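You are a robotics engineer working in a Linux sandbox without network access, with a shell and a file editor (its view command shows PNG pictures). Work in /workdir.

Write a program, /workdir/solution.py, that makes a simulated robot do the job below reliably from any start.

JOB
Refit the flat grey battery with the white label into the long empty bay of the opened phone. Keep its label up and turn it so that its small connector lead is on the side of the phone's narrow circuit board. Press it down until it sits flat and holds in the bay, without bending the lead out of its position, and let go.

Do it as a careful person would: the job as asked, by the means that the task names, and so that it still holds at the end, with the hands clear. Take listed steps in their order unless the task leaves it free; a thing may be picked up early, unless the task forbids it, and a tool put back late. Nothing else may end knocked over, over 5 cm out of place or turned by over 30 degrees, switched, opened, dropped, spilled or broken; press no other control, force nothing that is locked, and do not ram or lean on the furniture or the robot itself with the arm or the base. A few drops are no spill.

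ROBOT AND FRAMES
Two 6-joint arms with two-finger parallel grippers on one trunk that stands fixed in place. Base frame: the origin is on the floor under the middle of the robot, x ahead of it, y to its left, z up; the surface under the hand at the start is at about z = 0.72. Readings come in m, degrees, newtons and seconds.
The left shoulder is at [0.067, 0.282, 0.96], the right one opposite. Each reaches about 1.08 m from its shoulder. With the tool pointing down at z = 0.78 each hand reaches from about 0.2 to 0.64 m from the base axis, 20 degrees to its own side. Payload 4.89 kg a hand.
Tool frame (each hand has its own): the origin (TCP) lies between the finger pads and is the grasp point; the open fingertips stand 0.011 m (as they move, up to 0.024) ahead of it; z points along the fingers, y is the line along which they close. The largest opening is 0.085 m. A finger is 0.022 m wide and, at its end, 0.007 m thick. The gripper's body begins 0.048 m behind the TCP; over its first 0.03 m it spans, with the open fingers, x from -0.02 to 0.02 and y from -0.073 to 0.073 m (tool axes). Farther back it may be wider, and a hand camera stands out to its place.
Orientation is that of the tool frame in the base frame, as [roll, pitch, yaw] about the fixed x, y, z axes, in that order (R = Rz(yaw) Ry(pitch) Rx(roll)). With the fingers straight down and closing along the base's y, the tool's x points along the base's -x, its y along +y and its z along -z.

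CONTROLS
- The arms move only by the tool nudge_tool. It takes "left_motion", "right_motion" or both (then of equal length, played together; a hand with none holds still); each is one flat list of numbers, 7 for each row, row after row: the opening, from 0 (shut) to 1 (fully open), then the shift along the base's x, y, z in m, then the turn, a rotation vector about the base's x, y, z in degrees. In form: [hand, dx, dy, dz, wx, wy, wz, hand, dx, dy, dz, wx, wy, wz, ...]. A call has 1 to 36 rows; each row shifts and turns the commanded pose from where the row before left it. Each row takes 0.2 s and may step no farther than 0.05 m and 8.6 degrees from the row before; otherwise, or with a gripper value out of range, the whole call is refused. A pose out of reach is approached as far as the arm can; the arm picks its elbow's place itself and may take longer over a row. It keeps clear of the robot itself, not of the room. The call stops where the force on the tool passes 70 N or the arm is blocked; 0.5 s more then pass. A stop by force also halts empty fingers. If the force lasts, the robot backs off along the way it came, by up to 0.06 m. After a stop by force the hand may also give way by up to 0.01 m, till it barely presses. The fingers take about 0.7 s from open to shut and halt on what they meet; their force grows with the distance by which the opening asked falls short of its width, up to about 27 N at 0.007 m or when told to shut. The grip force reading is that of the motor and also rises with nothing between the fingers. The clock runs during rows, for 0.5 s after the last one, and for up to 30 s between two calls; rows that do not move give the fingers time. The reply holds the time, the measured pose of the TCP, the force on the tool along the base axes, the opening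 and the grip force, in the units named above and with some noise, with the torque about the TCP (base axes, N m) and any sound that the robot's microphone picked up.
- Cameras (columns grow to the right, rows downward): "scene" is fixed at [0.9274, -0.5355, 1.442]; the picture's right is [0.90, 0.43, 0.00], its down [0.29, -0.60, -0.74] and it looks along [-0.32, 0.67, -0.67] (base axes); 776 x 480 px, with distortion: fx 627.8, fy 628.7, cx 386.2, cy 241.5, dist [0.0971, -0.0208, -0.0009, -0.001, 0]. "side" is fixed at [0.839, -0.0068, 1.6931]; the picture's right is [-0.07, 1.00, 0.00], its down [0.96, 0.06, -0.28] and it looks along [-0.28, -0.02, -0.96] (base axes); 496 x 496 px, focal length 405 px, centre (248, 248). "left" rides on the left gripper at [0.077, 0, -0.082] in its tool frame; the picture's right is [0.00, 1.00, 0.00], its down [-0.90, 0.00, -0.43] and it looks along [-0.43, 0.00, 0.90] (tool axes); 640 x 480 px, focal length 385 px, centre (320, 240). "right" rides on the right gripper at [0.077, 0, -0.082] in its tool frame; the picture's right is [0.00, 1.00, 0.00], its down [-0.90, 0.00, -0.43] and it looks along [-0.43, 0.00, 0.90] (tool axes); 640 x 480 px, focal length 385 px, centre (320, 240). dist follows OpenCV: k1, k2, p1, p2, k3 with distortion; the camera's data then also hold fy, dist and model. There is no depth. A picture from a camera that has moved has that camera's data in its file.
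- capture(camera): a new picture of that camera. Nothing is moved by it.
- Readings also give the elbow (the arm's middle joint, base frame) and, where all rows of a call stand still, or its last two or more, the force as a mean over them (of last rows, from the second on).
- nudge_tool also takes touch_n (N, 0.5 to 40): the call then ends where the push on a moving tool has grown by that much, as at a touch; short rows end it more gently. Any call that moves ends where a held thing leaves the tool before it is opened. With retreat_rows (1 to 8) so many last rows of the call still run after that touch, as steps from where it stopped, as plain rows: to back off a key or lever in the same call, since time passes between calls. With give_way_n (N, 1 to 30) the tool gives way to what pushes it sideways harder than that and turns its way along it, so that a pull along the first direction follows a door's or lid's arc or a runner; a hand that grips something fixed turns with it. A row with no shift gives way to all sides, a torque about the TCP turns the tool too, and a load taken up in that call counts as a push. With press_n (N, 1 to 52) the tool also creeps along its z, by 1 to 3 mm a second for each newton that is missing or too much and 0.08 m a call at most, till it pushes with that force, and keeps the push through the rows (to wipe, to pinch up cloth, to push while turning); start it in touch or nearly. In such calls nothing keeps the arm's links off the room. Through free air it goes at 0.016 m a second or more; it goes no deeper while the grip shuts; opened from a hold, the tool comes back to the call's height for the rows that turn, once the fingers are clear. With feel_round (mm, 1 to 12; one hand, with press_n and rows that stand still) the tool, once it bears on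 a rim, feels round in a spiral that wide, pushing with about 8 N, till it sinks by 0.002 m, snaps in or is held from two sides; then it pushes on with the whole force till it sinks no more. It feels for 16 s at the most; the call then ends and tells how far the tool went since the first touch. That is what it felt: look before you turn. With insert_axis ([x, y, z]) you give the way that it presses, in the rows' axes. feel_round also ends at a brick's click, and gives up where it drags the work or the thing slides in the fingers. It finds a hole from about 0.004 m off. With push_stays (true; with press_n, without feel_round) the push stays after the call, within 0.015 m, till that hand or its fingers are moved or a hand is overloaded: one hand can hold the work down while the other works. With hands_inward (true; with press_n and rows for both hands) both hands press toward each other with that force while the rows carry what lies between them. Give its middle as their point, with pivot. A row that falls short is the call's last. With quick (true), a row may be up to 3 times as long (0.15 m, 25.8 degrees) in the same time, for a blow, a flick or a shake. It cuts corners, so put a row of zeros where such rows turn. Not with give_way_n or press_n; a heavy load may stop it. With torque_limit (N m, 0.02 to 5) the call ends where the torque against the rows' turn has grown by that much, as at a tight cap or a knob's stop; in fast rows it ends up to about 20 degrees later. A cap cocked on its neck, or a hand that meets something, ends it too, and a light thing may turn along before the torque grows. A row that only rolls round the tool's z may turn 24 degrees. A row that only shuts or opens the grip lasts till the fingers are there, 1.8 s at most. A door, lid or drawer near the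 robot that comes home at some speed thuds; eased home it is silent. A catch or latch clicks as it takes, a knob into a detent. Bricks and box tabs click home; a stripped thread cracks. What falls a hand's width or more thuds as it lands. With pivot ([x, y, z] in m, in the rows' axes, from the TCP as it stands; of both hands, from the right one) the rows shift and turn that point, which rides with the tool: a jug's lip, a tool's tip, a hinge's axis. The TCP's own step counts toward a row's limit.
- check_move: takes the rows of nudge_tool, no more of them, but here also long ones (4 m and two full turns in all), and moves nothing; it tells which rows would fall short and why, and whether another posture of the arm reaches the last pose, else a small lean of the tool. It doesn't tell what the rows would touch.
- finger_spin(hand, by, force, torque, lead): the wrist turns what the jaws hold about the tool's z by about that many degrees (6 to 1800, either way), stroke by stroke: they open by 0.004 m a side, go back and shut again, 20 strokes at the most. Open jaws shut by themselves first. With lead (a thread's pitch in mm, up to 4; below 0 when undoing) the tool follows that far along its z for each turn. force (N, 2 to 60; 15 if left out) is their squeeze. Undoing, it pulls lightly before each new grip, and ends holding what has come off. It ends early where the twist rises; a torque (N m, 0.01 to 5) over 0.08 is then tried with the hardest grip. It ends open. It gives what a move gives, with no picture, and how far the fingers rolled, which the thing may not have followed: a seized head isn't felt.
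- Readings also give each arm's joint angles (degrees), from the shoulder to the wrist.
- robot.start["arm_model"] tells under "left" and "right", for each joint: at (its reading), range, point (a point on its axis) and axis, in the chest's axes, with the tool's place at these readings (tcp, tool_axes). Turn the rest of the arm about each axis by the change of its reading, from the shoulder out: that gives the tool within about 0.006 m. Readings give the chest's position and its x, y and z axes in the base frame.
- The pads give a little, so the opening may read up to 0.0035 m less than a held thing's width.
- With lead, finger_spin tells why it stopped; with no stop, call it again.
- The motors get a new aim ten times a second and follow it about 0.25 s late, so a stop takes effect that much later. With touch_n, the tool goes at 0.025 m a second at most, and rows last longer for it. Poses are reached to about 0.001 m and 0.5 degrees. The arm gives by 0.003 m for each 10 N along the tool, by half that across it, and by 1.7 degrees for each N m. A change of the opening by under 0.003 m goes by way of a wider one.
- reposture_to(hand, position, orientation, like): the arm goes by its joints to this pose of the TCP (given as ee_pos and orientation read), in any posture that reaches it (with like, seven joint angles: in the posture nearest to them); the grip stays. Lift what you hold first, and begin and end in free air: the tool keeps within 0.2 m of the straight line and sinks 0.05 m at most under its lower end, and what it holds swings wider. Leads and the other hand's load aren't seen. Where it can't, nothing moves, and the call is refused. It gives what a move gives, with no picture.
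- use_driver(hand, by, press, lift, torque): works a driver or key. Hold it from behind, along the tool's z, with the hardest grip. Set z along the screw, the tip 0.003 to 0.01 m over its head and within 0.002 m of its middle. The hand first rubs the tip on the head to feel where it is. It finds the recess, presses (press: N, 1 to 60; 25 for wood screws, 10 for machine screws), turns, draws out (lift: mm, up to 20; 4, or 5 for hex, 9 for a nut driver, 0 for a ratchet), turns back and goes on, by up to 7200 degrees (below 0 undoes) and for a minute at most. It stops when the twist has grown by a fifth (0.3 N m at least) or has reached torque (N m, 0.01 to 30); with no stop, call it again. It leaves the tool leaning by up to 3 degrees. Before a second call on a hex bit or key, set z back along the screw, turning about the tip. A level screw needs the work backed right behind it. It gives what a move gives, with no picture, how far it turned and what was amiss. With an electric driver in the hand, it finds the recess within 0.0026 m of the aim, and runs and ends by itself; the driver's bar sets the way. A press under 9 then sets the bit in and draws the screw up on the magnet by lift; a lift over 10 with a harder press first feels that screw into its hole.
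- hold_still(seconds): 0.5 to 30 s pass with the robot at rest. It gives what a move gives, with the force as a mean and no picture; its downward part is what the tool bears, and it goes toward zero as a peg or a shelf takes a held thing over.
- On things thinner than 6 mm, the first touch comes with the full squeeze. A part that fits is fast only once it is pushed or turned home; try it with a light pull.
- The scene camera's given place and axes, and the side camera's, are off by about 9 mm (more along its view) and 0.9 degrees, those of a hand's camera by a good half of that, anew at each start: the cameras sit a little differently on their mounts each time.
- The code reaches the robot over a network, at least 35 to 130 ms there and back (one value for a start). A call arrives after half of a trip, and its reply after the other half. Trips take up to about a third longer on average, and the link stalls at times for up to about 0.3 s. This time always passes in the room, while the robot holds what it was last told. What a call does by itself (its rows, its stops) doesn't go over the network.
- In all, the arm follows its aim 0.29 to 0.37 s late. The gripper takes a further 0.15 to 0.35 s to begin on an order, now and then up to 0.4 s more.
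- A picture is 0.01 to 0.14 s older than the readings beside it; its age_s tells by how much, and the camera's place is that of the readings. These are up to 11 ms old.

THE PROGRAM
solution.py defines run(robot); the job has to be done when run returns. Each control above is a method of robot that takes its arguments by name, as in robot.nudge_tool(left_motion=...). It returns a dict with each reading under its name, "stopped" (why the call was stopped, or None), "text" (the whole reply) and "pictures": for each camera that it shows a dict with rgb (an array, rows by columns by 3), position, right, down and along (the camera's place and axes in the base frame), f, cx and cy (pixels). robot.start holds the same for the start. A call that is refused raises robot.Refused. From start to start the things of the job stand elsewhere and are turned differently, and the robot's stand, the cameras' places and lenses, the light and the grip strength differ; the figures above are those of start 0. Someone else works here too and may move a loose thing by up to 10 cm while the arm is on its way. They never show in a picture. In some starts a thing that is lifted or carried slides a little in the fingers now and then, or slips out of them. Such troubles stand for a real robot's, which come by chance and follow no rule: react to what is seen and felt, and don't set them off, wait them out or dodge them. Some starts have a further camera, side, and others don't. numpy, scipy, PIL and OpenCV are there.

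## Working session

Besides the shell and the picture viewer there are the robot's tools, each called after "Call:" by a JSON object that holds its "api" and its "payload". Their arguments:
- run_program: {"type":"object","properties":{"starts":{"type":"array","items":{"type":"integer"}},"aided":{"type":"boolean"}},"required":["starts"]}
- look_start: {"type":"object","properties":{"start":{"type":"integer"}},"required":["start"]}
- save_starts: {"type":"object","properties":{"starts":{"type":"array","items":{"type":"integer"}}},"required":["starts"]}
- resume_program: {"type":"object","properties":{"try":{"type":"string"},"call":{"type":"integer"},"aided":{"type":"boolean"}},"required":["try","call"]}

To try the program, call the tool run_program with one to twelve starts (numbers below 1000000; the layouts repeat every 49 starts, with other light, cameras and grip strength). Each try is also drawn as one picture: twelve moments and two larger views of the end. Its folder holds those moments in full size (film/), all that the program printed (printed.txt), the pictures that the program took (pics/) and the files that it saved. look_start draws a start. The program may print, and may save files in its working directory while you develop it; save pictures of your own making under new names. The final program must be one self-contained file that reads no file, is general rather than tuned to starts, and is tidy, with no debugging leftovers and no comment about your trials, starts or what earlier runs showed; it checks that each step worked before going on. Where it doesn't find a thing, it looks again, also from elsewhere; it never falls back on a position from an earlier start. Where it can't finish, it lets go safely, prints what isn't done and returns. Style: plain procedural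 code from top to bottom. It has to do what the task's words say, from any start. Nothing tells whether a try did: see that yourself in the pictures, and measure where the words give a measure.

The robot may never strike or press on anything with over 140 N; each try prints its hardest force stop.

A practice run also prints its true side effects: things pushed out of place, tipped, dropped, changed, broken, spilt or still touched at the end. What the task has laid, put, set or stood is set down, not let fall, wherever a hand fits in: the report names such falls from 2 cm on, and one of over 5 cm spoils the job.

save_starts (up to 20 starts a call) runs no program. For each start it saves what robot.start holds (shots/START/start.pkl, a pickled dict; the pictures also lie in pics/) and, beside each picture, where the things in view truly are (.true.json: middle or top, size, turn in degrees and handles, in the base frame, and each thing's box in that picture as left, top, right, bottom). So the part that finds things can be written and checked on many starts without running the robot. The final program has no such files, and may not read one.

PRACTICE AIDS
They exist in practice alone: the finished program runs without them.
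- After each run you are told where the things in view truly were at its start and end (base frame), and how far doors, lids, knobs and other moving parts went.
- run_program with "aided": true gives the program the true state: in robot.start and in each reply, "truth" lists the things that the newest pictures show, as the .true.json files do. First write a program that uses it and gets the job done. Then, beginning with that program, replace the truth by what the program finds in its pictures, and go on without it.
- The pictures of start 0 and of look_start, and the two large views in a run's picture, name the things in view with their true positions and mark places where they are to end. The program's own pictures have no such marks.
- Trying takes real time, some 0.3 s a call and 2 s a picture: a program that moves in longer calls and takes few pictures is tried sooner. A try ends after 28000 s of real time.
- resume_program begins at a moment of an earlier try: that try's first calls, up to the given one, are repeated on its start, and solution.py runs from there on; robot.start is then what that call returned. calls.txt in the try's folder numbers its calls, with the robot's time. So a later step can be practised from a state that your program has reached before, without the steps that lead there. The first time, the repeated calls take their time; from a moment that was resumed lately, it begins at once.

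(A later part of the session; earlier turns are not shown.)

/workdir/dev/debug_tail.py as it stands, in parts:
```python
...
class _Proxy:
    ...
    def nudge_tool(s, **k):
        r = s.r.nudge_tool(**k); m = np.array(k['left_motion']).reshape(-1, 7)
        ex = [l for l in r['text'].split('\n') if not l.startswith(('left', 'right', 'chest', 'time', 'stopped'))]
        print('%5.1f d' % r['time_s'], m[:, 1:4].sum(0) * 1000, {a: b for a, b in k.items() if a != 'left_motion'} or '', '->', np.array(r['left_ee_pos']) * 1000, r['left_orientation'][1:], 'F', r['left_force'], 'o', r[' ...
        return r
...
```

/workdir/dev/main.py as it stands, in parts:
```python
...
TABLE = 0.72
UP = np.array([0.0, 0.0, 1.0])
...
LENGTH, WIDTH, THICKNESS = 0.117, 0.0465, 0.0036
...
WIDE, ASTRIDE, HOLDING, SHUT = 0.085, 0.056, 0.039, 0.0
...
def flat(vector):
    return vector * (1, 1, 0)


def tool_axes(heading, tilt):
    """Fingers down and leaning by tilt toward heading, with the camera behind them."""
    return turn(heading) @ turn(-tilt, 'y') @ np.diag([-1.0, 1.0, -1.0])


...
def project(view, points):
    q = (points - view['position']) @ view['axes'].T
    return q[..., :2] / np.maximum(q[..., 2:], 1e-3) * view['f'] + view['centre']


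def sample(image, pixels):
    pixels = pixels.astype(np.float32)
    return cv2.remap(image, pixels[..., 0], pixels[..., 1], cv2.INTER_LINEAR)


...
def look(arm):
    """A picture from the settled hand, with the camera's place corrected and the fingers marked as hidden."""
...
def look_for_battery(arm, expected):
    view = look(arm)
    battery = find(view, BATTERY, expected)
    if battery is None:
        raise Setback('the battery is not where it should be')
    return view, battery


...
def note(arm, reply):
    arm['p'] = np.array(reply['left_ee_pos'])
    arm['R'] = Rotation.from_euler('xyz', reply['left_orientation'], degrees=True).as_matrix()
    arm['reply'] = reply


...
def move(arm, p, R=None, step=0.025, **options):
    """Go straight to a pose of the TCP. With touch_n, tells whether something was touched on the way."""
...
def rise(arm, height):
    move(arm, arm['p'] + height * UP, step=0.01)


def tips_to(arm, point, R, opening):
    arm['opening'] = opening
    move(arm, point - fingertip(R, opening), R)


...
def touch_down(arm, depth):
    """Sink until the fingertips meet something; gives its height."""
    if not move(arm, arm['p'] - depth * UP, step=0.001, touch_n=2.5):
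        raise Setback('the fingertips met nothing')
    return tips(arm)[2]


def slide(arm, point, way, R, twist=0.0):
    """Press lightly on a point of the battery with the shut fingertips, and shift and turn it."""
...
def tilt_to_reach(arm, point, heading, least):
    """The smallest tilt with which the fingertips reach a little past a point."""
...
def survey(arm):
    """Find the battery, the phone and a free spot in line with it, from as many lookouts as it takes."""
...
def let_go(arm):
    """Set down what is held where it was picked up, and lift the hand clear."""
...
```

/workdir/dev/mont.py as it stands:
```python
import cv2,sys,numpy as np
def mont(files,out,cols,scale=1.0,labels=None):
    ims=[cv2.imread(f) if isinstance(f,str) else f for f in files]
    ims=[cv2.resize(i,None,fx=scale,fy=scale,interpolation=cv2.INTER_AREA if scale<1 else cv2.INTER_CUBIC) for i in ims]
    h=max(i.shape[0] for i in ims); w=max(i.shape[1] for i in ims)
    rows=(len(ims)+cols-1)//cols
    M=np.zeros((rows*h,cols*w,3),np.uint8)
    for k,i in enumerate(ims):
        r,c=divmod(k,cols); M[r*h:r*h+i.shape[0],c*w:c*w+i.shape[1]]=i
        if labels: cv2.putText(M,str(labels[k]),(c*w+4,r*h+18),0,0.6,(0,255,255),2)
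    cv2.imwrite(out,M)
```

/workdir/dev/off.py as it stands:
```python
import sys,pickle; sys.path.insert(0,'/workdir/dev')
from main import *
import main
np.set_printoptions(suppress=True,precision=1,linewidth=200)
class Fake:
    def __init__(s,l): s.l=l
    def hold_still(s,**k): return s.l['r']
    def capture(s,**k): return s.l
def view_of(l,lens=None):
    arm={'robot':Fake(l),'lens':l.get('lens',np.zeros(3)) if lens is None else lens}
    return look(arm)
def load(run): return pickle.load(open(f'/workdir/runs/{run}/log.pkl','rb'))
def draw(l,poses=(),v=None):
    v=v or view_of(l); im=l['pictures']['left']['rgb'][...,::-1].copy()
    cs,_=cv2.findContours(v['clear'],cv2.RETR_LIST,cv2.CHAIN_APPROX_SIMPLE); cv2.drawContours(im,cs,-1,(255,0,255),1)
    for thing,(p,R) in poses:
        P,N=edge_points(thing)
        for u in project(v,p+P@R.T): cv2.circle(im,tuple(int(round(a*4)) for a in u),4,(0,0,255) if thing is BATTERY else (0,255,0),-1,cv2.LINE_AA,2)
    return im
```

```bash
cd /workdir/dev; python - <<'E'
import pickle,numpy as np
for s in range(49):
    d=pickle.load(open(f'../shots/{s}/start.pkl','rb'))
    import glob,json
    T={}
    for f in glob.glob(f'../shots/{s}/pics/*.true.json'):
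        q=json.load(open(f)); q=q if isinstance(q,list) else q.get('things',q)
        for t in q: T.setdefault(t['name'],t)
    c=T.get('navy curtain')
    print(s,d['right_ee_pos'],d['right_orientation'],d['right_force'],'L',d['left_ee_pos'],c and c['centre'], c and round(c['centre'][0]-d['right_ee_pos'][0],3))
E
```

```text
0 [0.5098, -0.2335, 0.9445] [180.0, 0.0, 180.0] [0.2, -0.8, 0.5] L [0.5096, 0.3092, 0.9936] [0.674, -0.332, 1.033] 0.164
1 [0.6042, -0.255, 0.9836] [-180.0, 0.0, 180.0] [0.1, -1.0, -0.2] L [0.626, 0.274, 0.9584] [0.674, -0.432, 1.033] 0.07
2 [0.5194, -0.2105, 0.9087] [-180.0, 0.0, -180.0] [-0.8, -0.1, 0.3] L [0.5298, 0.1836, 1.0117] [0.574, -0.432, 1.033] 0.055
3 [0.4233, -0.2139, 0.9412] [179.9, 0.0, -179.9] [0.0, -0.8, 1.0] L [0.5421, 0.3026, 0.9369] [0.574, -0.382, 1.033] 0.151
4 [0.5913, -0.1852, 1.0112] [180.0, 0.0, -180.0] [0.2, -0.4, -0.6] L [0.5556, 0.2727, 0.9121] [0.674, -0.382, 1.033] 0.083
5 [0.5412, -0.3225, 1.011] [180.0, 0.0, -180.0] [-0.1, -0.3, -0.4] L [0.7373, 0.2193, 0.9155] [0.625, -0.433, 1.033] 0.084
6 [0.5239, -0.1992, 0.9979] [180.0, 0.0, 180.0] [0.8, 0.6, -0.4] L [0.5969, 0.3237, 0.971] [0.624, -0.382, 1.033] 0.1
7 [0.4999, -0.2537, 0.9084] [-180.0, 0.0, 180.0] [0.5, -0.5, -0.4] L [0.5713, 0.1943, 0.9389] [0.624, -0.382, 1.033] 0.124
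8 [0.5424, -0.1414, 0.9967] [180.0, 0.0, 180.0] [0.6, -0.6, 0.4] L [0.496, 0.332, 1.0074] [0.624, -0.332, 1.033] 0.082
9 [0.5123, -0.2274, 0.935] [-180.0, 0.0, 180.0] [0.7, -0.2, 0.2] L [0.6339, 0.2688, 0.9382] [0.624, -0.382, 1.033] 0.112
10 [0.547, -0.1208, 0.9182] [-180.0, 0.0, -180.0] [-0.1, -0.1, 0.4] L [0.5683, 0.2348, 0.9982] [0.674, -0.332, 1.033] 0.127
11 [0.5139, -0.224, 0.9582] [180.0, 0.0, 180.0] [-0.5, 0.1, -0.4] L [0.6244, 0.2936, 0.9341] [0.624, -0.382, 1.033] 0.11
12 [0.5186, -0.2128, 0.9505] [180.0, 0.0, -180.0] [-0.3, -0.3, 0.5] L [0.6023, 0.2719, 0.9408] [0.624, -0.432, 1.033] 0.105
13 [0.5725, -0.2316, 0.9638] [180.0, 0.0, 180.0] [0.7, -0.8, 0.0] L [0.5065, 0.3196, 0.9279] [0.674, -0.332, 1.033] 0.102
14 [0.5906, -0.2578, 0.9905] [180.0, 0.0, 180.0] [0.1, 0.2, -0.7] L [0.5665, 0.3229, 0.9052] [0.674, -0.383, 1.033] 0.083
15 [0.5894, -0.2916, 0.9159] [-180.0, 0.0, -180.0] [0.0, 0.1, 0.1] L [0.6049, 0.287, 0.9739] [0.674, -0.382, 1.033] 0.085
16 [0.5338, -0.1711, 0.9761] [180.0, 0.0, 180.0] [-0.3, 0.6, 0.1] L [0.6555, 0.363, 0.9962] [0.624, -0.332, 1.033] 0.09
17 [0.4436, -0.1681, 0.9413] [180.0, 0.0, -180.0] [0.6, -0.3, -0.7] L [0.6692, 0.2759, 0.9287] [0.574, -0.332, 1.033] 0.13
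18 [0.5336, -0.1722, 0.968] [-180.0, 0.0, -180.0] [0.2, -0.1, -0.2] L [0.6535, 0.4018, 0.908] [0.624, -0.332, 1.033] 0.09
19 [0.5337, -0.3001, 0.9627] [180.0, 0.0, 180.0] [-0.1, -0.3, 0.1] L [0.665, 0.2364, 0.9529] [0.624, -0.432, 1.033] 0.09
20 [0.5359, -0.165, 0.9669] [-180.0, 0.0, -180.0] [-0.3, -0.8, -0.7] L [0.6853, 0.3546, 0.9438] [0.574, -0.383, 1.033] 0.038
21 [0.4986, -0.2561, 0.9179] [180.0, 0.0, 180.0] [0.0, -0.2, 0.9] L [0.6351, 0.3069, 0.9507] [0.624, -0.382, 1.033] 0.125
22 [0.5296, -0.1834, 0.9455] [180.0, 0.0, -180.0] [1.6, -0.2, 0.3] L [0.5936, 0.2764, 0.9811] [0.574, -0.383, 1.033] 0.044
23 [0.5245, -0.1979, 0.9706] [-180.0, 0.0, 180.0] [0.1, 0.5, -0.2] L [0.5952, 0.1649, 0.955] [0.574, -0.432, 1.033] 0.049
24 [0.5049, -0.243, 0.9523] [-180.0, 0.0, 180.0] [0.3, -0.5, 0.9] L [0.6548, 0.3316, 0.9502] [0.576, -0.383, 1.033] 0.071
25 [0.516, -0.2193, 0.9485] [-180.0, 0.0, -180.0] [-0.4, -0.5, 0.2] L [0.6181, 0.3456, 0.992] [0.674, -0.382, 1.033] 0.158
26 [0.5332, -0.1729, 1.0097] [180.0, 0.0, 180.0] [0.5, -0.9, -0.2] L [0.6731, 0.2509, 0.9612] [0.624, -0.382, 1.033] 0.091
27 [0.5279, -0.1886, 0.9372] [-180.0, 0.0, 180.0] [-1.3, -0.4, 0.7] L [0.5473, 0.3142, 0.9285] [0.624, -0.332, 1.033] 0.096
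28 [0.511, -0.2308, 0.941] [180.0, 0.0, -180.0] [-0.2, 0.7, -0.2] L [0.6714, 0.2288, 0.9377] [0.624, -0.432, 1.033] 0.113
29 [0.5082, -0.2368, 0.9559] [-180.0, 0.0, -180.0] [-0.1, -0.6, 0.6] L [0.5992, 0.2386, 0.9692] [0.624, -0.432, 1.033] 0.116
30 [0.5037, -0.2465, 0.9227] [180.0, 0.0, 180.0] [-0.1, -0.1, -0.2] L [0.7436, 0.3122, 0.9503] [0.574, -0.432, 1.033] 0.07
31 [0.533, -0.1737, 0.9771] [-180.0, 0.0, 180.0] [-0.3, -0.3, -0.4] L [0.7129, 0.3674, 0.9168] [0.624, -0.382, 1.033] 0.091
32 [0.441, -0.1744, 0.9671] [-180.0, 0.0, -180.0] [0.2, 0.2, 0.0] L [0.5939, 0.2541, 0.9368] [0.574, -0.382, 1.033] 0.133
33 [0.5807, -0.1871, 0.9691] [180.0, 0.0, -180.0] [-0.2, 0.3, -0.3] L [0.6932, 0.2594, 0.9661] [0.674, -0.382, 1.033] 0.093
34 [0.5941, -0.2528, 1.0036] [-180.0, 0.0, 180.0] [-0.2, -0.3, -0.9] L [0.5653, 0.2588, 0.9072] [0.674, -0.432, 1.033] 0.08
35 [0.5261, -0.1934, 0.9061] [-180.0, 0.0, 180.0] [0.7, 0.8, -0.1] L [0.6596, 0.2816, 0.9848] [0.624, -0.382, 1.033] 0.098
36 [0.5643, -0.1867, 0.9548] [180.0, 0.0, -180.0] [0.2, 0.5, -0.2] L [0.7032, 0.3333, 0.9771] [0.674, -0.382, 1.033] 0.11
37 [0.5007, -0.2518, 1.0087] [180.0, 0.0, 180.0] [-0.1, 0.4, -0.5] L [0.6195, 0.2228, 1.0084] [0.574, -0.432, 1.033] 0.073
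38 [0.518, -0.2145, 0.9588] [180.0, 0.0, 180.0] [-0.3, -1.0, -0.2] L [0.5248, 0.2976, 0.9499] [0.674, -0.332, 1.033] 0.156
39 [0.5058, -0.2418, 0.9993] [180.0, 0.0, -180.0] [-0.4, 0.2, 0.7] L [0.6193, 0.3139, 0.936] [0.624, -0.382, 1.033] 0.118
40 [0.5413, -0.1456, 0.9157] [-180.0, 0.0, -180.0] [-0.6, -0.7, 0.5] L [0.662, 0.3344, 1.0021] [0.624, -0.332, 1.033] 0.083
41 [0.4353, -0.1889, 0.9297] [180.0, 0.0, 180.0] [-0.2, -0.6, 0.1] L [0.6793, 0.2972, 0.9941] [0.574, -0.332, 1.033] 0.139
42 [0.5033, -0.2467, 0.9363] [-180.0, 0.0, -180.0] [-0.1, -0.4, -0.3] L [0.7169, 0.2926, 0.9104] [0.674, -0.382, 1.033] 0.171
43 [0.5169, -0.2168, 0.9299] [-180.0, 0.0, -180.0] [-0.6, -0.3, 0.5] L [0.719, 0.3445, 0.9908] [0.674, -0.382, 1.033] 0.157
44 [0.5708, -0.2511, 0.9037] [180.0, 0.0, -180.0] [-0.3, -1.2, -0.3] L [0.5883, 0.2713, 0.9373] [0.674, -0.432, 1.033] 0.103
45 [0.5223, -0.2037, 0.949] [180.0, 0.0, -180.0] [0.5, -0.3, -0.3] L [0.6079, 0.3497, 0.9299] [0.674, -0.332, 1.033] 0.152
46 [0.5148, -0.222, 0.971] [180.0, 0.0, 180.0] [0.0, 0.6, 0.4] L [0.5424, 0.258, 0.9248] [0.624, -0.432, 1.033] 0.109
47 [0.5437, -0.1364, 0.9703] [-180.0, 0.0, -180.0] [0.1, -1.2, 0.2] L [0.5526, 0.2324, 0.9658] [0.575, -0.333, 1.033] 0.031
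48 [0.5466, -0.1245, 0.989] [180.0, 0.0, -180.0] [1.2, 0.8, 0.4] L [0.5992, 0.2959, 0.9785] [0.624, -0.332, 1.033] 0.077
```

View /workdir/runs/025_start47/film.png

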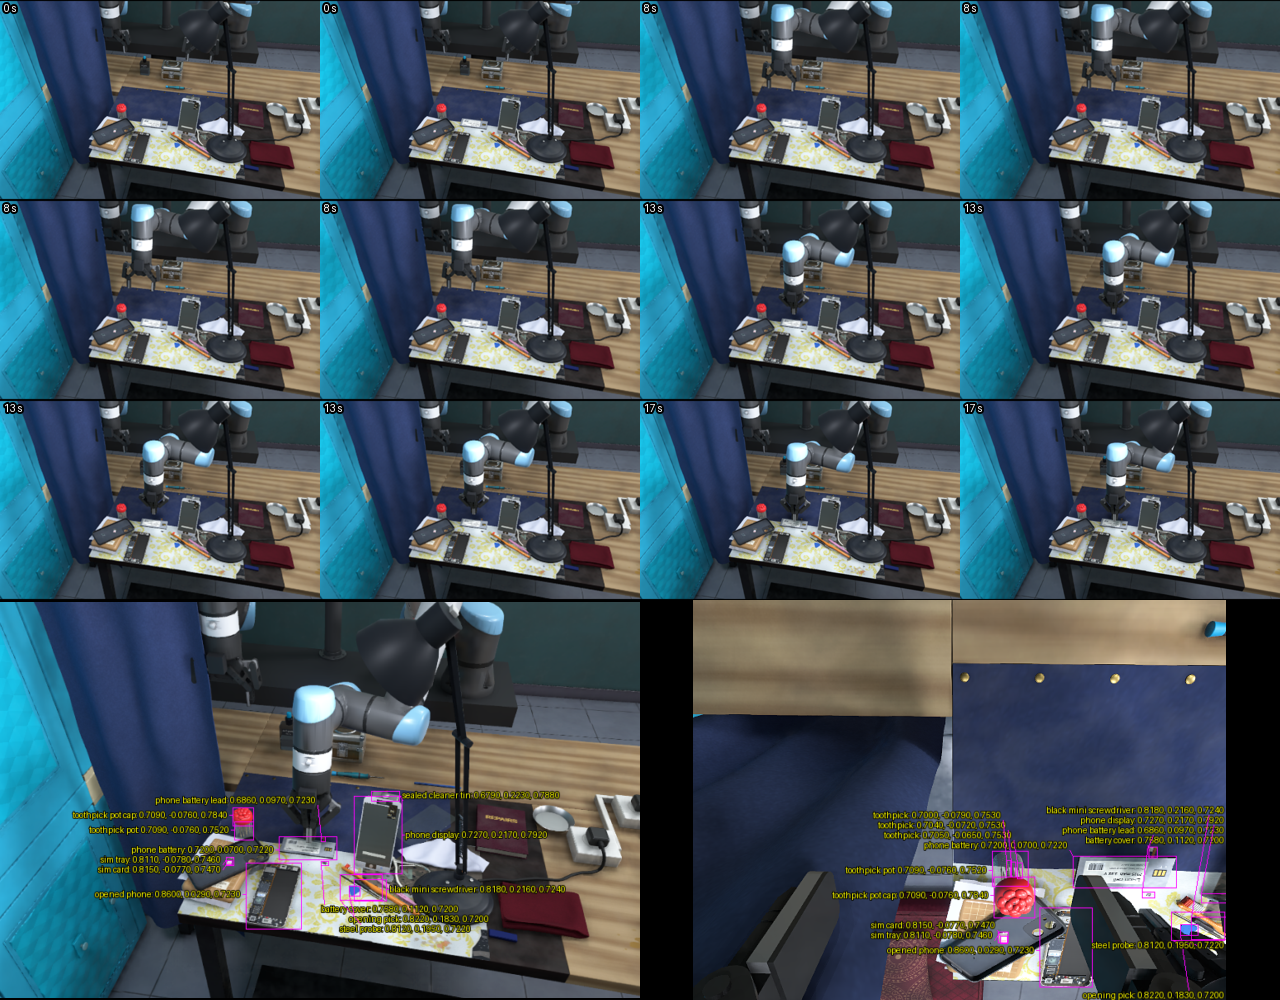

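```bash
cd /workdir/dev; cat > cov.py <<'E'
from off import *
from mont import mont
def rect(l,v,b,z=THICKNESS,res=0.00025,hx=0.085,hy=0.048):
    x,y=np.meshgrid(np.arange(-hx,hx,res),np.arange(hy,-hy,-res))
    P=b[0]+np.dstack([x,y,np.full_like(x,z)])@b[1].T
    return sample(l['pictures']['left']['rgb'],project(v,P))[...,::-1].copy()
if __name__=='__main__':
  ims=[];lab=[]
  for s in (0,4,14,17,19,26,30,39,48):
    L=load(f'025_start{s}')
    for i in (1,2,3):
        l=L[i]; v=view_of(l); b=[f for f in l['finds'] if f[0]=='phone battery'][0][2][1]
        ims.append(rect(l,v,b)[:, :420]); lab.append(f'{s}/{i}')
  mont(ims,'m1.png',6,0.62,lab)
E
python cov.py
```

```text
(no output)
```

View /workdir/dev/m1.png

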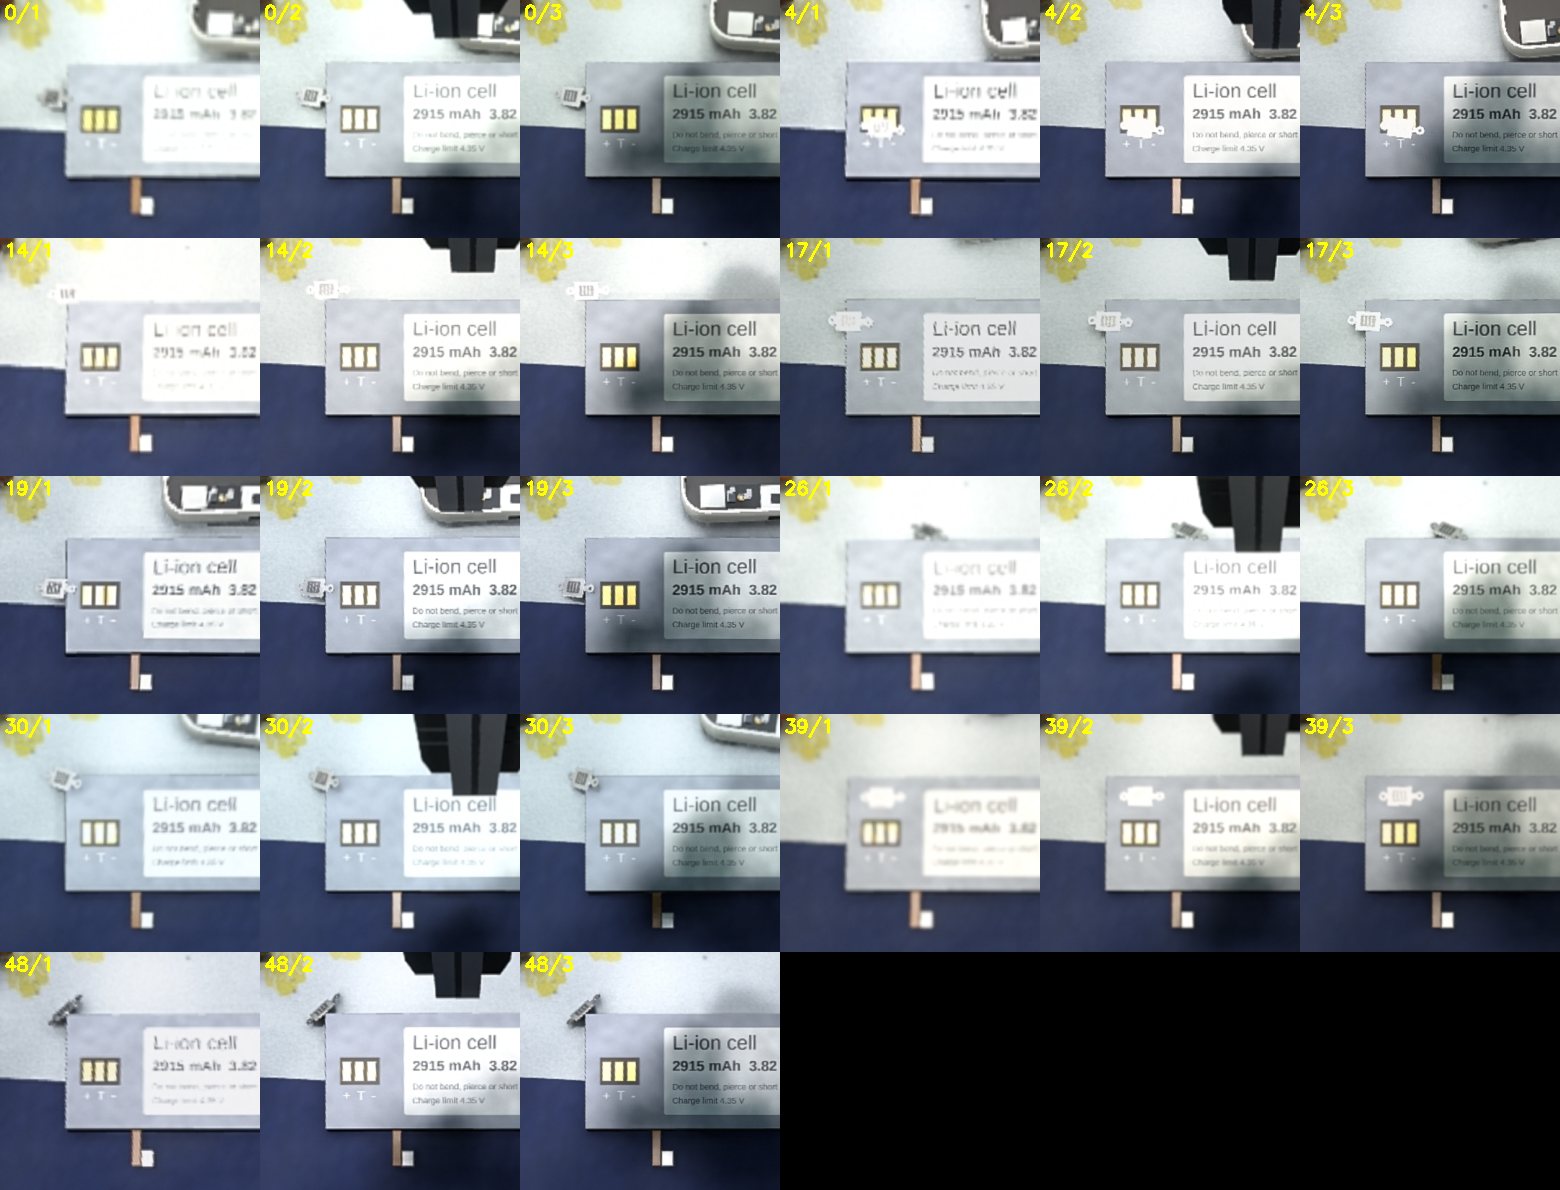

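```bash
cd /workdir/dev; grep -h tilt ../runs/025_start{0,4,14,44}/trace.txt; cat > exp_cover.py <<'E'

def rep(tag):
    print('Not', tag, [(n[:9], _TR[n]['centre'], _TR[n]['yaw'], _TR[n]['foot_top_z']) for n in ('battery cover', 'phone battery') if n in _TR])

def run(robot):
    arm = {'robot': robot, 'opening': WIDE, 'lens': np.zeros(3), 'calibrated': False, 'jostled': False, 'seated': False}
    note(arm, robot.start)
    robot.r.nudge_tool(right_motion=[1, -0.025, 0, 0, 0, 0, 0] * 4)
    let_go(arm)
    battery, phone, spot = survey(arm)
    R = tool_axes(0, tilt_to_reach(arm, battery[0], 0, least=0))
    tips_to(arm, flat(battery[0]) + (TABLE + 0.06) * UP, R, SHUT)
    view, battery = look_for_battery(arm, battery)
    rep('before')
    c = np.array(_TR['battery cover']['centre']); b = np.array(_TR['phone battery']['centre'])
    d = b[1] + 0.0585 + 0.013 - c[1]
    R = tool_axes(0, tilt_to_reach(arm, c - (0.015, 0, 0), 0, least=0))
    tips_to(arm, flat(c) + (TABLE + 0.015) * UP, R, SHUT)
    touch_down(arm, 0.02)
    move(arm, arm['p'] + (0, d, 0), R, 0.002, press_n=2)
    rise(arm, 0.015)
    tips_to(arm, flat(battery[0]) + (TABLE + 0.06) * UP, R, SHUT)
    look(arm)
    rep('after')
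E
cat main.py exp_cover.py debug_tail.py > ../solution.py
```

```text
   tilt 0
   tilt 0
   tilt 0
   tilt 0
```

Call:
{"api": "run_program", "payload": {"starts": [4,39,17], "aided": true}}

```text
start 4: the program ran to its end; ended at 33 s after 20 calls; force stops 0; side effects: none; picture: runs/026_start4/film.png
truly, at the start (base frame, m): opened phone middle [0.927, -0.008, 0.723], turned 5.0 degrees; plastic spudger middle [0.55, 0.3, 0.723], turned 90.0 degrees; navy curtain middle [0.674, -0.382, 1.033], its own corners [[0.654, -0.549, 0.153], [0.683, -0.208, 0.154], [0.687, -0.205, 1.91], [0.669, -0.55, 1.91]], 2% lying open; glass screen guard middle [0.702, 0.271, 0.72], turned 142.0 degrees; alcohol bottle cap middle [0.45, -0.1, 0.822], turned 90.0 degrees; teal precision screwdriver middle [0.55, 0.106, 0.728], turned 90.0 degrees; parts case handle middle [0.465, 0.05, 0.806], turned to -0.0 degrees (shut 0.0, open 178.0); parts case lid middle [0.45, 0.05, 0.792], turned to -0.0 degrees (shut 0.0, open 100.0); sealed cleaner tin middle [0.779, 0.173, 0.788], turned 83.0 degrees; parts case latch middle [0.492, 0.05, 0.756], turned to 0.0 degrees (shut 0.0, open 80.0); repair book cover middle [0.695, 0.438, 0.734], turned to -0.0 degrees (shut 0.0, open 180.0); repair book middle [0.695, 0.438, 0.727], turned 86.0 degrees; rosin block middle [0.446, 0.072, 0.731], turned 95.0 degrees; driver swivel cap middle [0.55, 0.037, 0.726], turned to 0.0 degrees (shut 0.0, open 360.0); aluminium parts case middle [0.45, 0.05, 0.745], turned 90.0 degrees; alcohol bottle middle [0.45, -0.1, 0.766], turned 90.0 degrees
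truly, at the end (base frame, m): opened phone middle [0.927, -0.008, 0.723], turned 5.0 degrees; phone battery middle [0.819, 0.038, 0.722], turned -90.0 degrees; phone battery lead middle [0.785, 0.065, 0.723], turned to -0.0 degrees (shut 0.0, open 95.0); battery cover middle [0.815, 0.084, 0.724], turned -8.0 degrees; toothpick middle [0.805, -0.115, 0.753], turned 90.0 degrees; toothpick pot cap middle [0.809, -0.126, 0.784], turned 90.0 degrees; toothpick middle [0.818, -0.119, 0.753], turned 90.0 degrees; toothpick pot middle [0.809, -0.126, 0.752], turned 90.0 degrees; toothpick middle [0.8, -0.129, 0.753], turned 90.0 degrees; toothpick middle [0.819, -0.132, 0.753], turned 90.0 degrees; toothpick middle [0.814, -0.136, 0.753], turned 90.0 degrees; phone display middle [0.831, 0.175, 0.791], turned 173.0 degrees; sealed cleaner tin middle [0.779, 0.173, 0.788], turned 83.0 degrees; opening pick middle [0.922, 0.133, 0.72], turned 78.0 degrees; sim tray middle [0.911, -0.128, 0.746], turned 96.0 degrees; steel probe middle [0.912, 0.145, 0.722], turned 60.0 degrees
truly, parts that move: parts case handle turns from 0 (shut) to 178 (open) degrees: -0 at the start, -0 to -0 on the way, -0 at the end; parts case lid turns from 0 (shut) to 100 (open) degrees: -0 at the start, -0 to -0 on the way, -0 at the end; parts case latch turns from 0 (shut) to 80 (open) degrees: 0 at the start, 0 to 0 on the way, 0 at the end; repair book cover turns from 0 (shut) to 180 (open) degrees: -0 at the start, -0 to -0 on the way, -0 at the end; driver swivel cap turns from 0 (shut) to 360 (open) degrees: 0 at the start, 0 to 0 on the way, 0 at the end; phone battery lead turns from 0 (shut) to 95 (open) degrees: -0 at the start, -0 to -0 on the way, -0 at the end; nipper handle turns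 from 0 (shut) to 28 (open) degrees: -0 at the start, -0 to -0 on the way, -0 at the end; tweezer leaf turns from 0 (shut) to 3 (open) degrees: -0 at the start, -0 to -0 on the way, -0 at the end
Not before [('battery c', [0.816, 0.064, 0.724], -8.0, [0.724, 0.724]), ('phone bat', [0.82, 0.02, 0.722], -90.0, [0.72, 0.724])]
Not after [('battery c', [0.815, 0.084, 0.724], -8.0, [0.724, 0.724]), ('phone bat', [0.819, 0.038, 0.722], -90.0, [0.72, 0.724])]

start 39: the program ran to its end; ended at 30 s after 20 calls; force stops 0; side effects: none; picture: runs/026_start39/film.png
truly, at the start (base frame, m): opened phone middle [0.905, 0.01, 0.723], turned 14.0 degrees; navy curtain middle [0.624, -0.382, 1.033], its own corners [[0.604, -0.549, 0.153], [0.633, -0.208, 0.154], [0.637, -0.205, 1.91], [0.619, -0.55, 1.91]], 2% lying open; lamp lower arm middle [0.839, 0.308, 0.942], turned to -0.0 degrees (shut -15.0, open 35.0); glass screen guard middle [0.652, 0.271, 0.72], turned 142.0 degrees; sealed cleaner tin middle [0.729, 0.173, 0.788], turned 83.0 degrees; repair book cover middle [0.645, 0.438, 0.734], turned to -0.0 degrees (shut 0.0, open 180.0); repair book middle [0.645, 0.438, 0.727], turned 86.0 degrees; plastic spudger middle [0.5, 0.3, 0.723], turned 90.0 degrees; white wiping rag middle [0.743, 0.313, 0.724], its own corners [[0.743, 0.214, 0.721], [0.679, 0.306, 0.721], [0.746, 0.407, 0.721], [0.681, 0.321, 0.723]], 58% lying open; alcohol bottle cap middle [0.4, -0.1, 0.822], turned 90.0 degrees; phone display middle [0.777, 0.167, 0.792], turned 173.0 degrees; lamp swivel middle [0.818, 0.338, 0.767], turned to -0.0 degrees (shut -70.0, open 70.0); nipper handle middle [0.787, 0.24, 0.728], turned to -0.0 degrees (shut 0.0, open 28.0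); black flex board middle [0.808, 0.236, 0.721], turned 90.0 degrees; alcohol bottle middle [0.4, -0.1, 0.766], turned 90.0 degrees; steel nippers middle [0.811, 0.22, 0.723], turned 90.0 degrees
truly, at the end (base frame, m): opened phone middle [0.905, 0.01, 0.723], turned 14.0 degrees; phone battery middle [0.77, 0.033, 0.722], turned -90.0 degrees; phone battery lead middle [0.737, 0.06, 0.723], turned to -0.0 degrees (shut 0.0, open 95.0); battery cover middle [0.784, 0.082, 0.724], turned 1.0 degrees; toothpick middle [0.755, -0.115, 0.753], turned 90.0 degrees; toothpick pot cap middle [0.759, -0.126, 0.784], turned 90.0 degrees; toothpick middle [0.768, -0.119, 0.753], turned 90.0 degrees; toothpick middle [0.754, -0.122, 0.753], turned 90.0 degrees; toothpick middle [0.769, -0.127, 0.753], turned 90.0 degrees; toothpick pot middle [0.759, -0.126, 0.752], turned 90.0 degrees; toothpick middle [0.75, -0.129, 0.753], turned 90.0 degrees; toothpick middle [0.756, -0.13, 0.753], turned 90.0 degrees; toothpick middle [0.769, -0.132, 0.753], turned 90.0 degrees; phone display middle [0.781, 0.176, 0.794], turned 162.0 degrees; sealed cleaner tin middle [0.729, 0.173, 0.788], turned 83.0 degrees; opening pick middle [0.872, 0.133, 0.72], turned 78.0 degrees
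truly, parts that move: lamp lower arm turns from -15 (shut) to 35 (open) degrees: -0 at the start, -0 to -0 on the way, -0 at the end; repair book cover turns from 0 (shut) to 180 (open) degrees: -0 at the start, -0 to -0 on the way, -0 at the end; lamp swivel turns from -70 (shut) to 70 (open) degrees: -0 at the start, -0 to -0 on the way, -0 at the end; nipper handle turns from 0 (shut) to 28 (open) degrees: -0 at the start, -0 to -0 on the way, -0 at the end; phone battery lead turns from 0 (shut) to 95 (open) degrees: -0 at the start, -0 to -0 on the way, -0 at the end; parts case handle turns from 0 (shut) to 178 (open) degrees: -0 at the start, -0 to -0 on the way, -0 at the end; driver swivel cap turns from 0 (shut) to 360 (open) degrees: 0 at the start, 0 to 0 on the way, 0 at the end; parts case latch turns from 0 (shut) to 80 (open) degrees: 0 at the start, 0 to 0 on the way, 0 at the end
Not before [('battery c', [0.785, 0.064, 0.724], 1.0, [0.724, 0.724]), ('phone bat', [0.77, 0.02, 0.722], -90.0, [0.72, 0.724])]
Not after [('battery c', [0.784, 0.082, 0.724], 1.0, [0.724, 0.724]), ('phone bat', [0.77, 0.033, 0.722], -90.0, [0.72, 0.724])]

start 17: the program ran to its end; ended at 28 s after 20 calls; force stops 0; side effects: none; picture: runs/026_start17/film.png
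truly, at the start (base frame, m): opened phone middle [0.85, 0.063, 0.723], turned 10.0 degrees; lamp lower arm middle [0.789, 0.358, 0.942], turned to -0.0 degrees (shut -15.0, open 35.0); sealed cleaner tin middle [0.679, 0.223, 0.788], turned 83.0 degrees; phone display middle [0.727, 0.217, 0.792], turned 173.0 degrees; alcohol bottle cap middle [0.35, -0.05, 0.822], turned 90.0 degrees; nipper handle middle [0.737, 0.29, 0.728], turned to -0.0 degrees (shut 0.0, open 28.0); lamp swivel middle [0.768, 0.388, 0.767], turned to -0.0 degrees (shut -70.0, open 70.0); glass screen guard middle [0.602, 0.321, 0.72], turned 142.0 degrees; white wiping rag middle [0.693, 0.363, 0.724], its own corners [[0.693, 0.264, 0.721], [0.629, 0.356, 0.721], [0.696, 0.457, 0.721], [0.631, 0.371, 0.723]], 58% lying open; steel nippers middle [0.761, 0.27, 0.723], turned 90.0 degrees; black flex board middle [0.758, 0.286, 0.721], turned 90.0 degrees; navy curtain middle [0.574, -0.332, 1.033], its own corners [[0.554, -0.499, 0.153], [0.583, -0.158, 0.154], [0.587, -0.155, 1.91], [0.569, -0.5, 1.91]], 2% lying open; suction cup middle [0.775, 0.249, 0.726], turned 90.0 degrees; alcohol bottle middle [0.35, -0.05, 0.766], turned 90.0 degrees; tweezer leaf middle [0.813, 0.268, 0.724], turned to -0.0 degrees (shut 0.0, open 3.0); pink tweezers middle [0.818, 0.275, 0.72], turned 53.0 degrees
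truly, at the end (base frame, m): opened phone middle [0.85, 0.063, 0.723], turned 10.0 degrees; phone battery middle [0.72, 0.071, 0.722], turned -90.0 degrees; phone battery lead middle [0.687, 0.098, 0.723], turned to -0.0 degrees (shut 0.0, open 95.0); battery cover middle [0.733, 0.13, 0.724], turned -14.0 degrees; toothpick middle [0.705, -0.065, 0.753], turned 90.0 degrees; toothpick pot cap middle [0.709, -0.076, 0.784], turned 90.0 degrees; toothpick pot middle [0.709, -0.076, 0.752], turned 90.0 degrees; phone display middle [0.73, 0.226, 0.794], turned 162.0 degrees; sealed cleaner tin middle [0.679, 0.223, 0.788], turned 83.0 degrees; alcohol bottle cap middle [0.35, -0.05, 0.822], turned 90.0 degrees; opening pick middle [0.822, 0.183, 0.72], turned 78.0 degrees; steel probe middle [0.812, 0.195, 0.722], turned 60.0 degrees; black mini screwdriver middle [0.818, 0.216, 0.724], turned 58.0 degrees; sim tray middle [0.811, -0.078, 0.746], turned 96.0 degrees; sim card middle [0.815, -0.077, 0.747], turned 96.0 degrees; phone case middle [0.816, -0.081, 0.749], turned 132.0 degrees
truly, parts that move: lamp lower arm turns from -15 (shut) to 35 (open) degrees: -0 at the start, -0 to -0 on the way, -0 at the end; nipper handle turns from 0 (shut) to 28 (open) degrees: -0 at the start, -0 to -0 on the way, -0 at the end; lamp swivel turns from -70 (shut) to 70 (open) degrees: -0 at the start, -0 to -0 on the way, -0 at the end; tweezer leaf turns from 0 (shut) to 3 (open) degrees: -0 at the start, -0 to -0 on the way, -0 at the end; lamp upper arm turns from -30 (shut) to 30 (open) degrees: -0 at the start, -0 to -0 on the way, -0 at the end; phone battery lead turns from 0 (shut) to 95 (open) degrees: -0 at the start, -0 to -0 on the way, -0 at the end
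Not before [('battery c', [0.734, 0.127, 0.724], -3.0, [0.724, 0.724]), ('phone bat', [0.72, 0.07, 0.722], -90.0, [0.72, 0.724])]
Not after [('battery c', [0.733, 0.13, 0.724], -14.0, [0.72, 0.728]), ('phone bat', [0.72, 0.071, 0.722], -90.0, [0.72, 0.724])]
```

```bash
cd /workdir/dev; python - <<'E'
from off import *
L=load('025_start39')
for t in L[2]['truth']:
    if t['name'] in('phone display','sealed cleaner tin','toothpick pot','battery cover'): print(t)
E
cat > exp_cover.py <<'E'

def rep(tag):
    print('Not', tag, [(n[:9], _TR[n]['centre'], _TR[n]['yaw'], _TR[n]['foot_top_z']) for n in ('battery cover', 'phone battery') if n in _TR])

def run(robot):
    arm = {'robot': robot, 'opening': WIDE, 'lens': np.zeros(3), 'calibrated': False, 'jostled': False, 'seated': False}
    note(arm, robot.start)
    robot.r.nudge_tool(right_motion=[1, -0.025, 0, 0, 0, 0, 0] * 4)
    let_go(arm)
    battery, phone, spot = survey(arm)
    R = tool_axes(0, 0)
    def see(tag):
        tips_to(arm, flat(battery[0]) + (TABLE + 0.06) * UP, R, SHUT)
        look(arm); rep(tag)
        return np.array(_TR['battery cover']['centre']), np.array(_TR['phone battery']['centre']), _TR['battery cover']['foot_top_z']
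    c, b, z = see('before')
    slide(arm, b, np.array([0, -0.02, 0]), R)
    c, b, z = see('slid')
    for k in range(3):
        if z[0] < 0.7225: break
        y = min(c[1], b[1] + 0.0585 - 0.005)
        tips_to(arm, (np.clip(c[0], b[0] - 0.012, b[0] + 0.012), y - 0.0095, TABLE + 0.015), R, 0.012)
        touch_down(arm, 0.02)
        for o in (0.012, 0.022, 0.030, 0.037, 0.044):
            arm['opening'] = o
            move(arm, arm['p'], press_n=5)
        rise(arm, 0.015)
        c, b, z = see('spread')
    slide(arm, b, np.array([0, -0.012, 0]), R)
    c, b, z = see('slid')
    slide(arm, b, np.array([-0.06, 0, 0]), R)
    c, b, z = see('away')
E
cat main.py exp_cover.py debug_tail.py > ../solution.py
```

```text
{'name': 'battery cover', 'centre': [0.785, 0.064, 0.724], 'size': [0.008, 0.018, 0.0], 'yaw': 1.0, 'tilt': 0, 'foot_top_z': [0.724, 0.724]}
{'name': 'phone display', 'centre': [0.777, 0.167, 0.792], 'size': [0.157, 0.077, 0.002], 'yaw': 173.0, 'tilt': 114, 'foot_top_z': [0.72, 0.864]}
{'name': 'toothpick pot', 'centre': [0.759, -0.126, 0.752], 'size': [0.037, 0.037, 0.064], 'yaw': 90.0, 'tilt': 0, 'foot_top_z': [0.72, 0.784]}
{'name': 'sealed cleaner tin', 'centre': [0.729, 0.173, 0.788], 'size': [0.058, 0.04, 0.136], 'yaw': 83.0, 'tilt': 0, 'foot_top_z': [0.72, 0.856]}
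```

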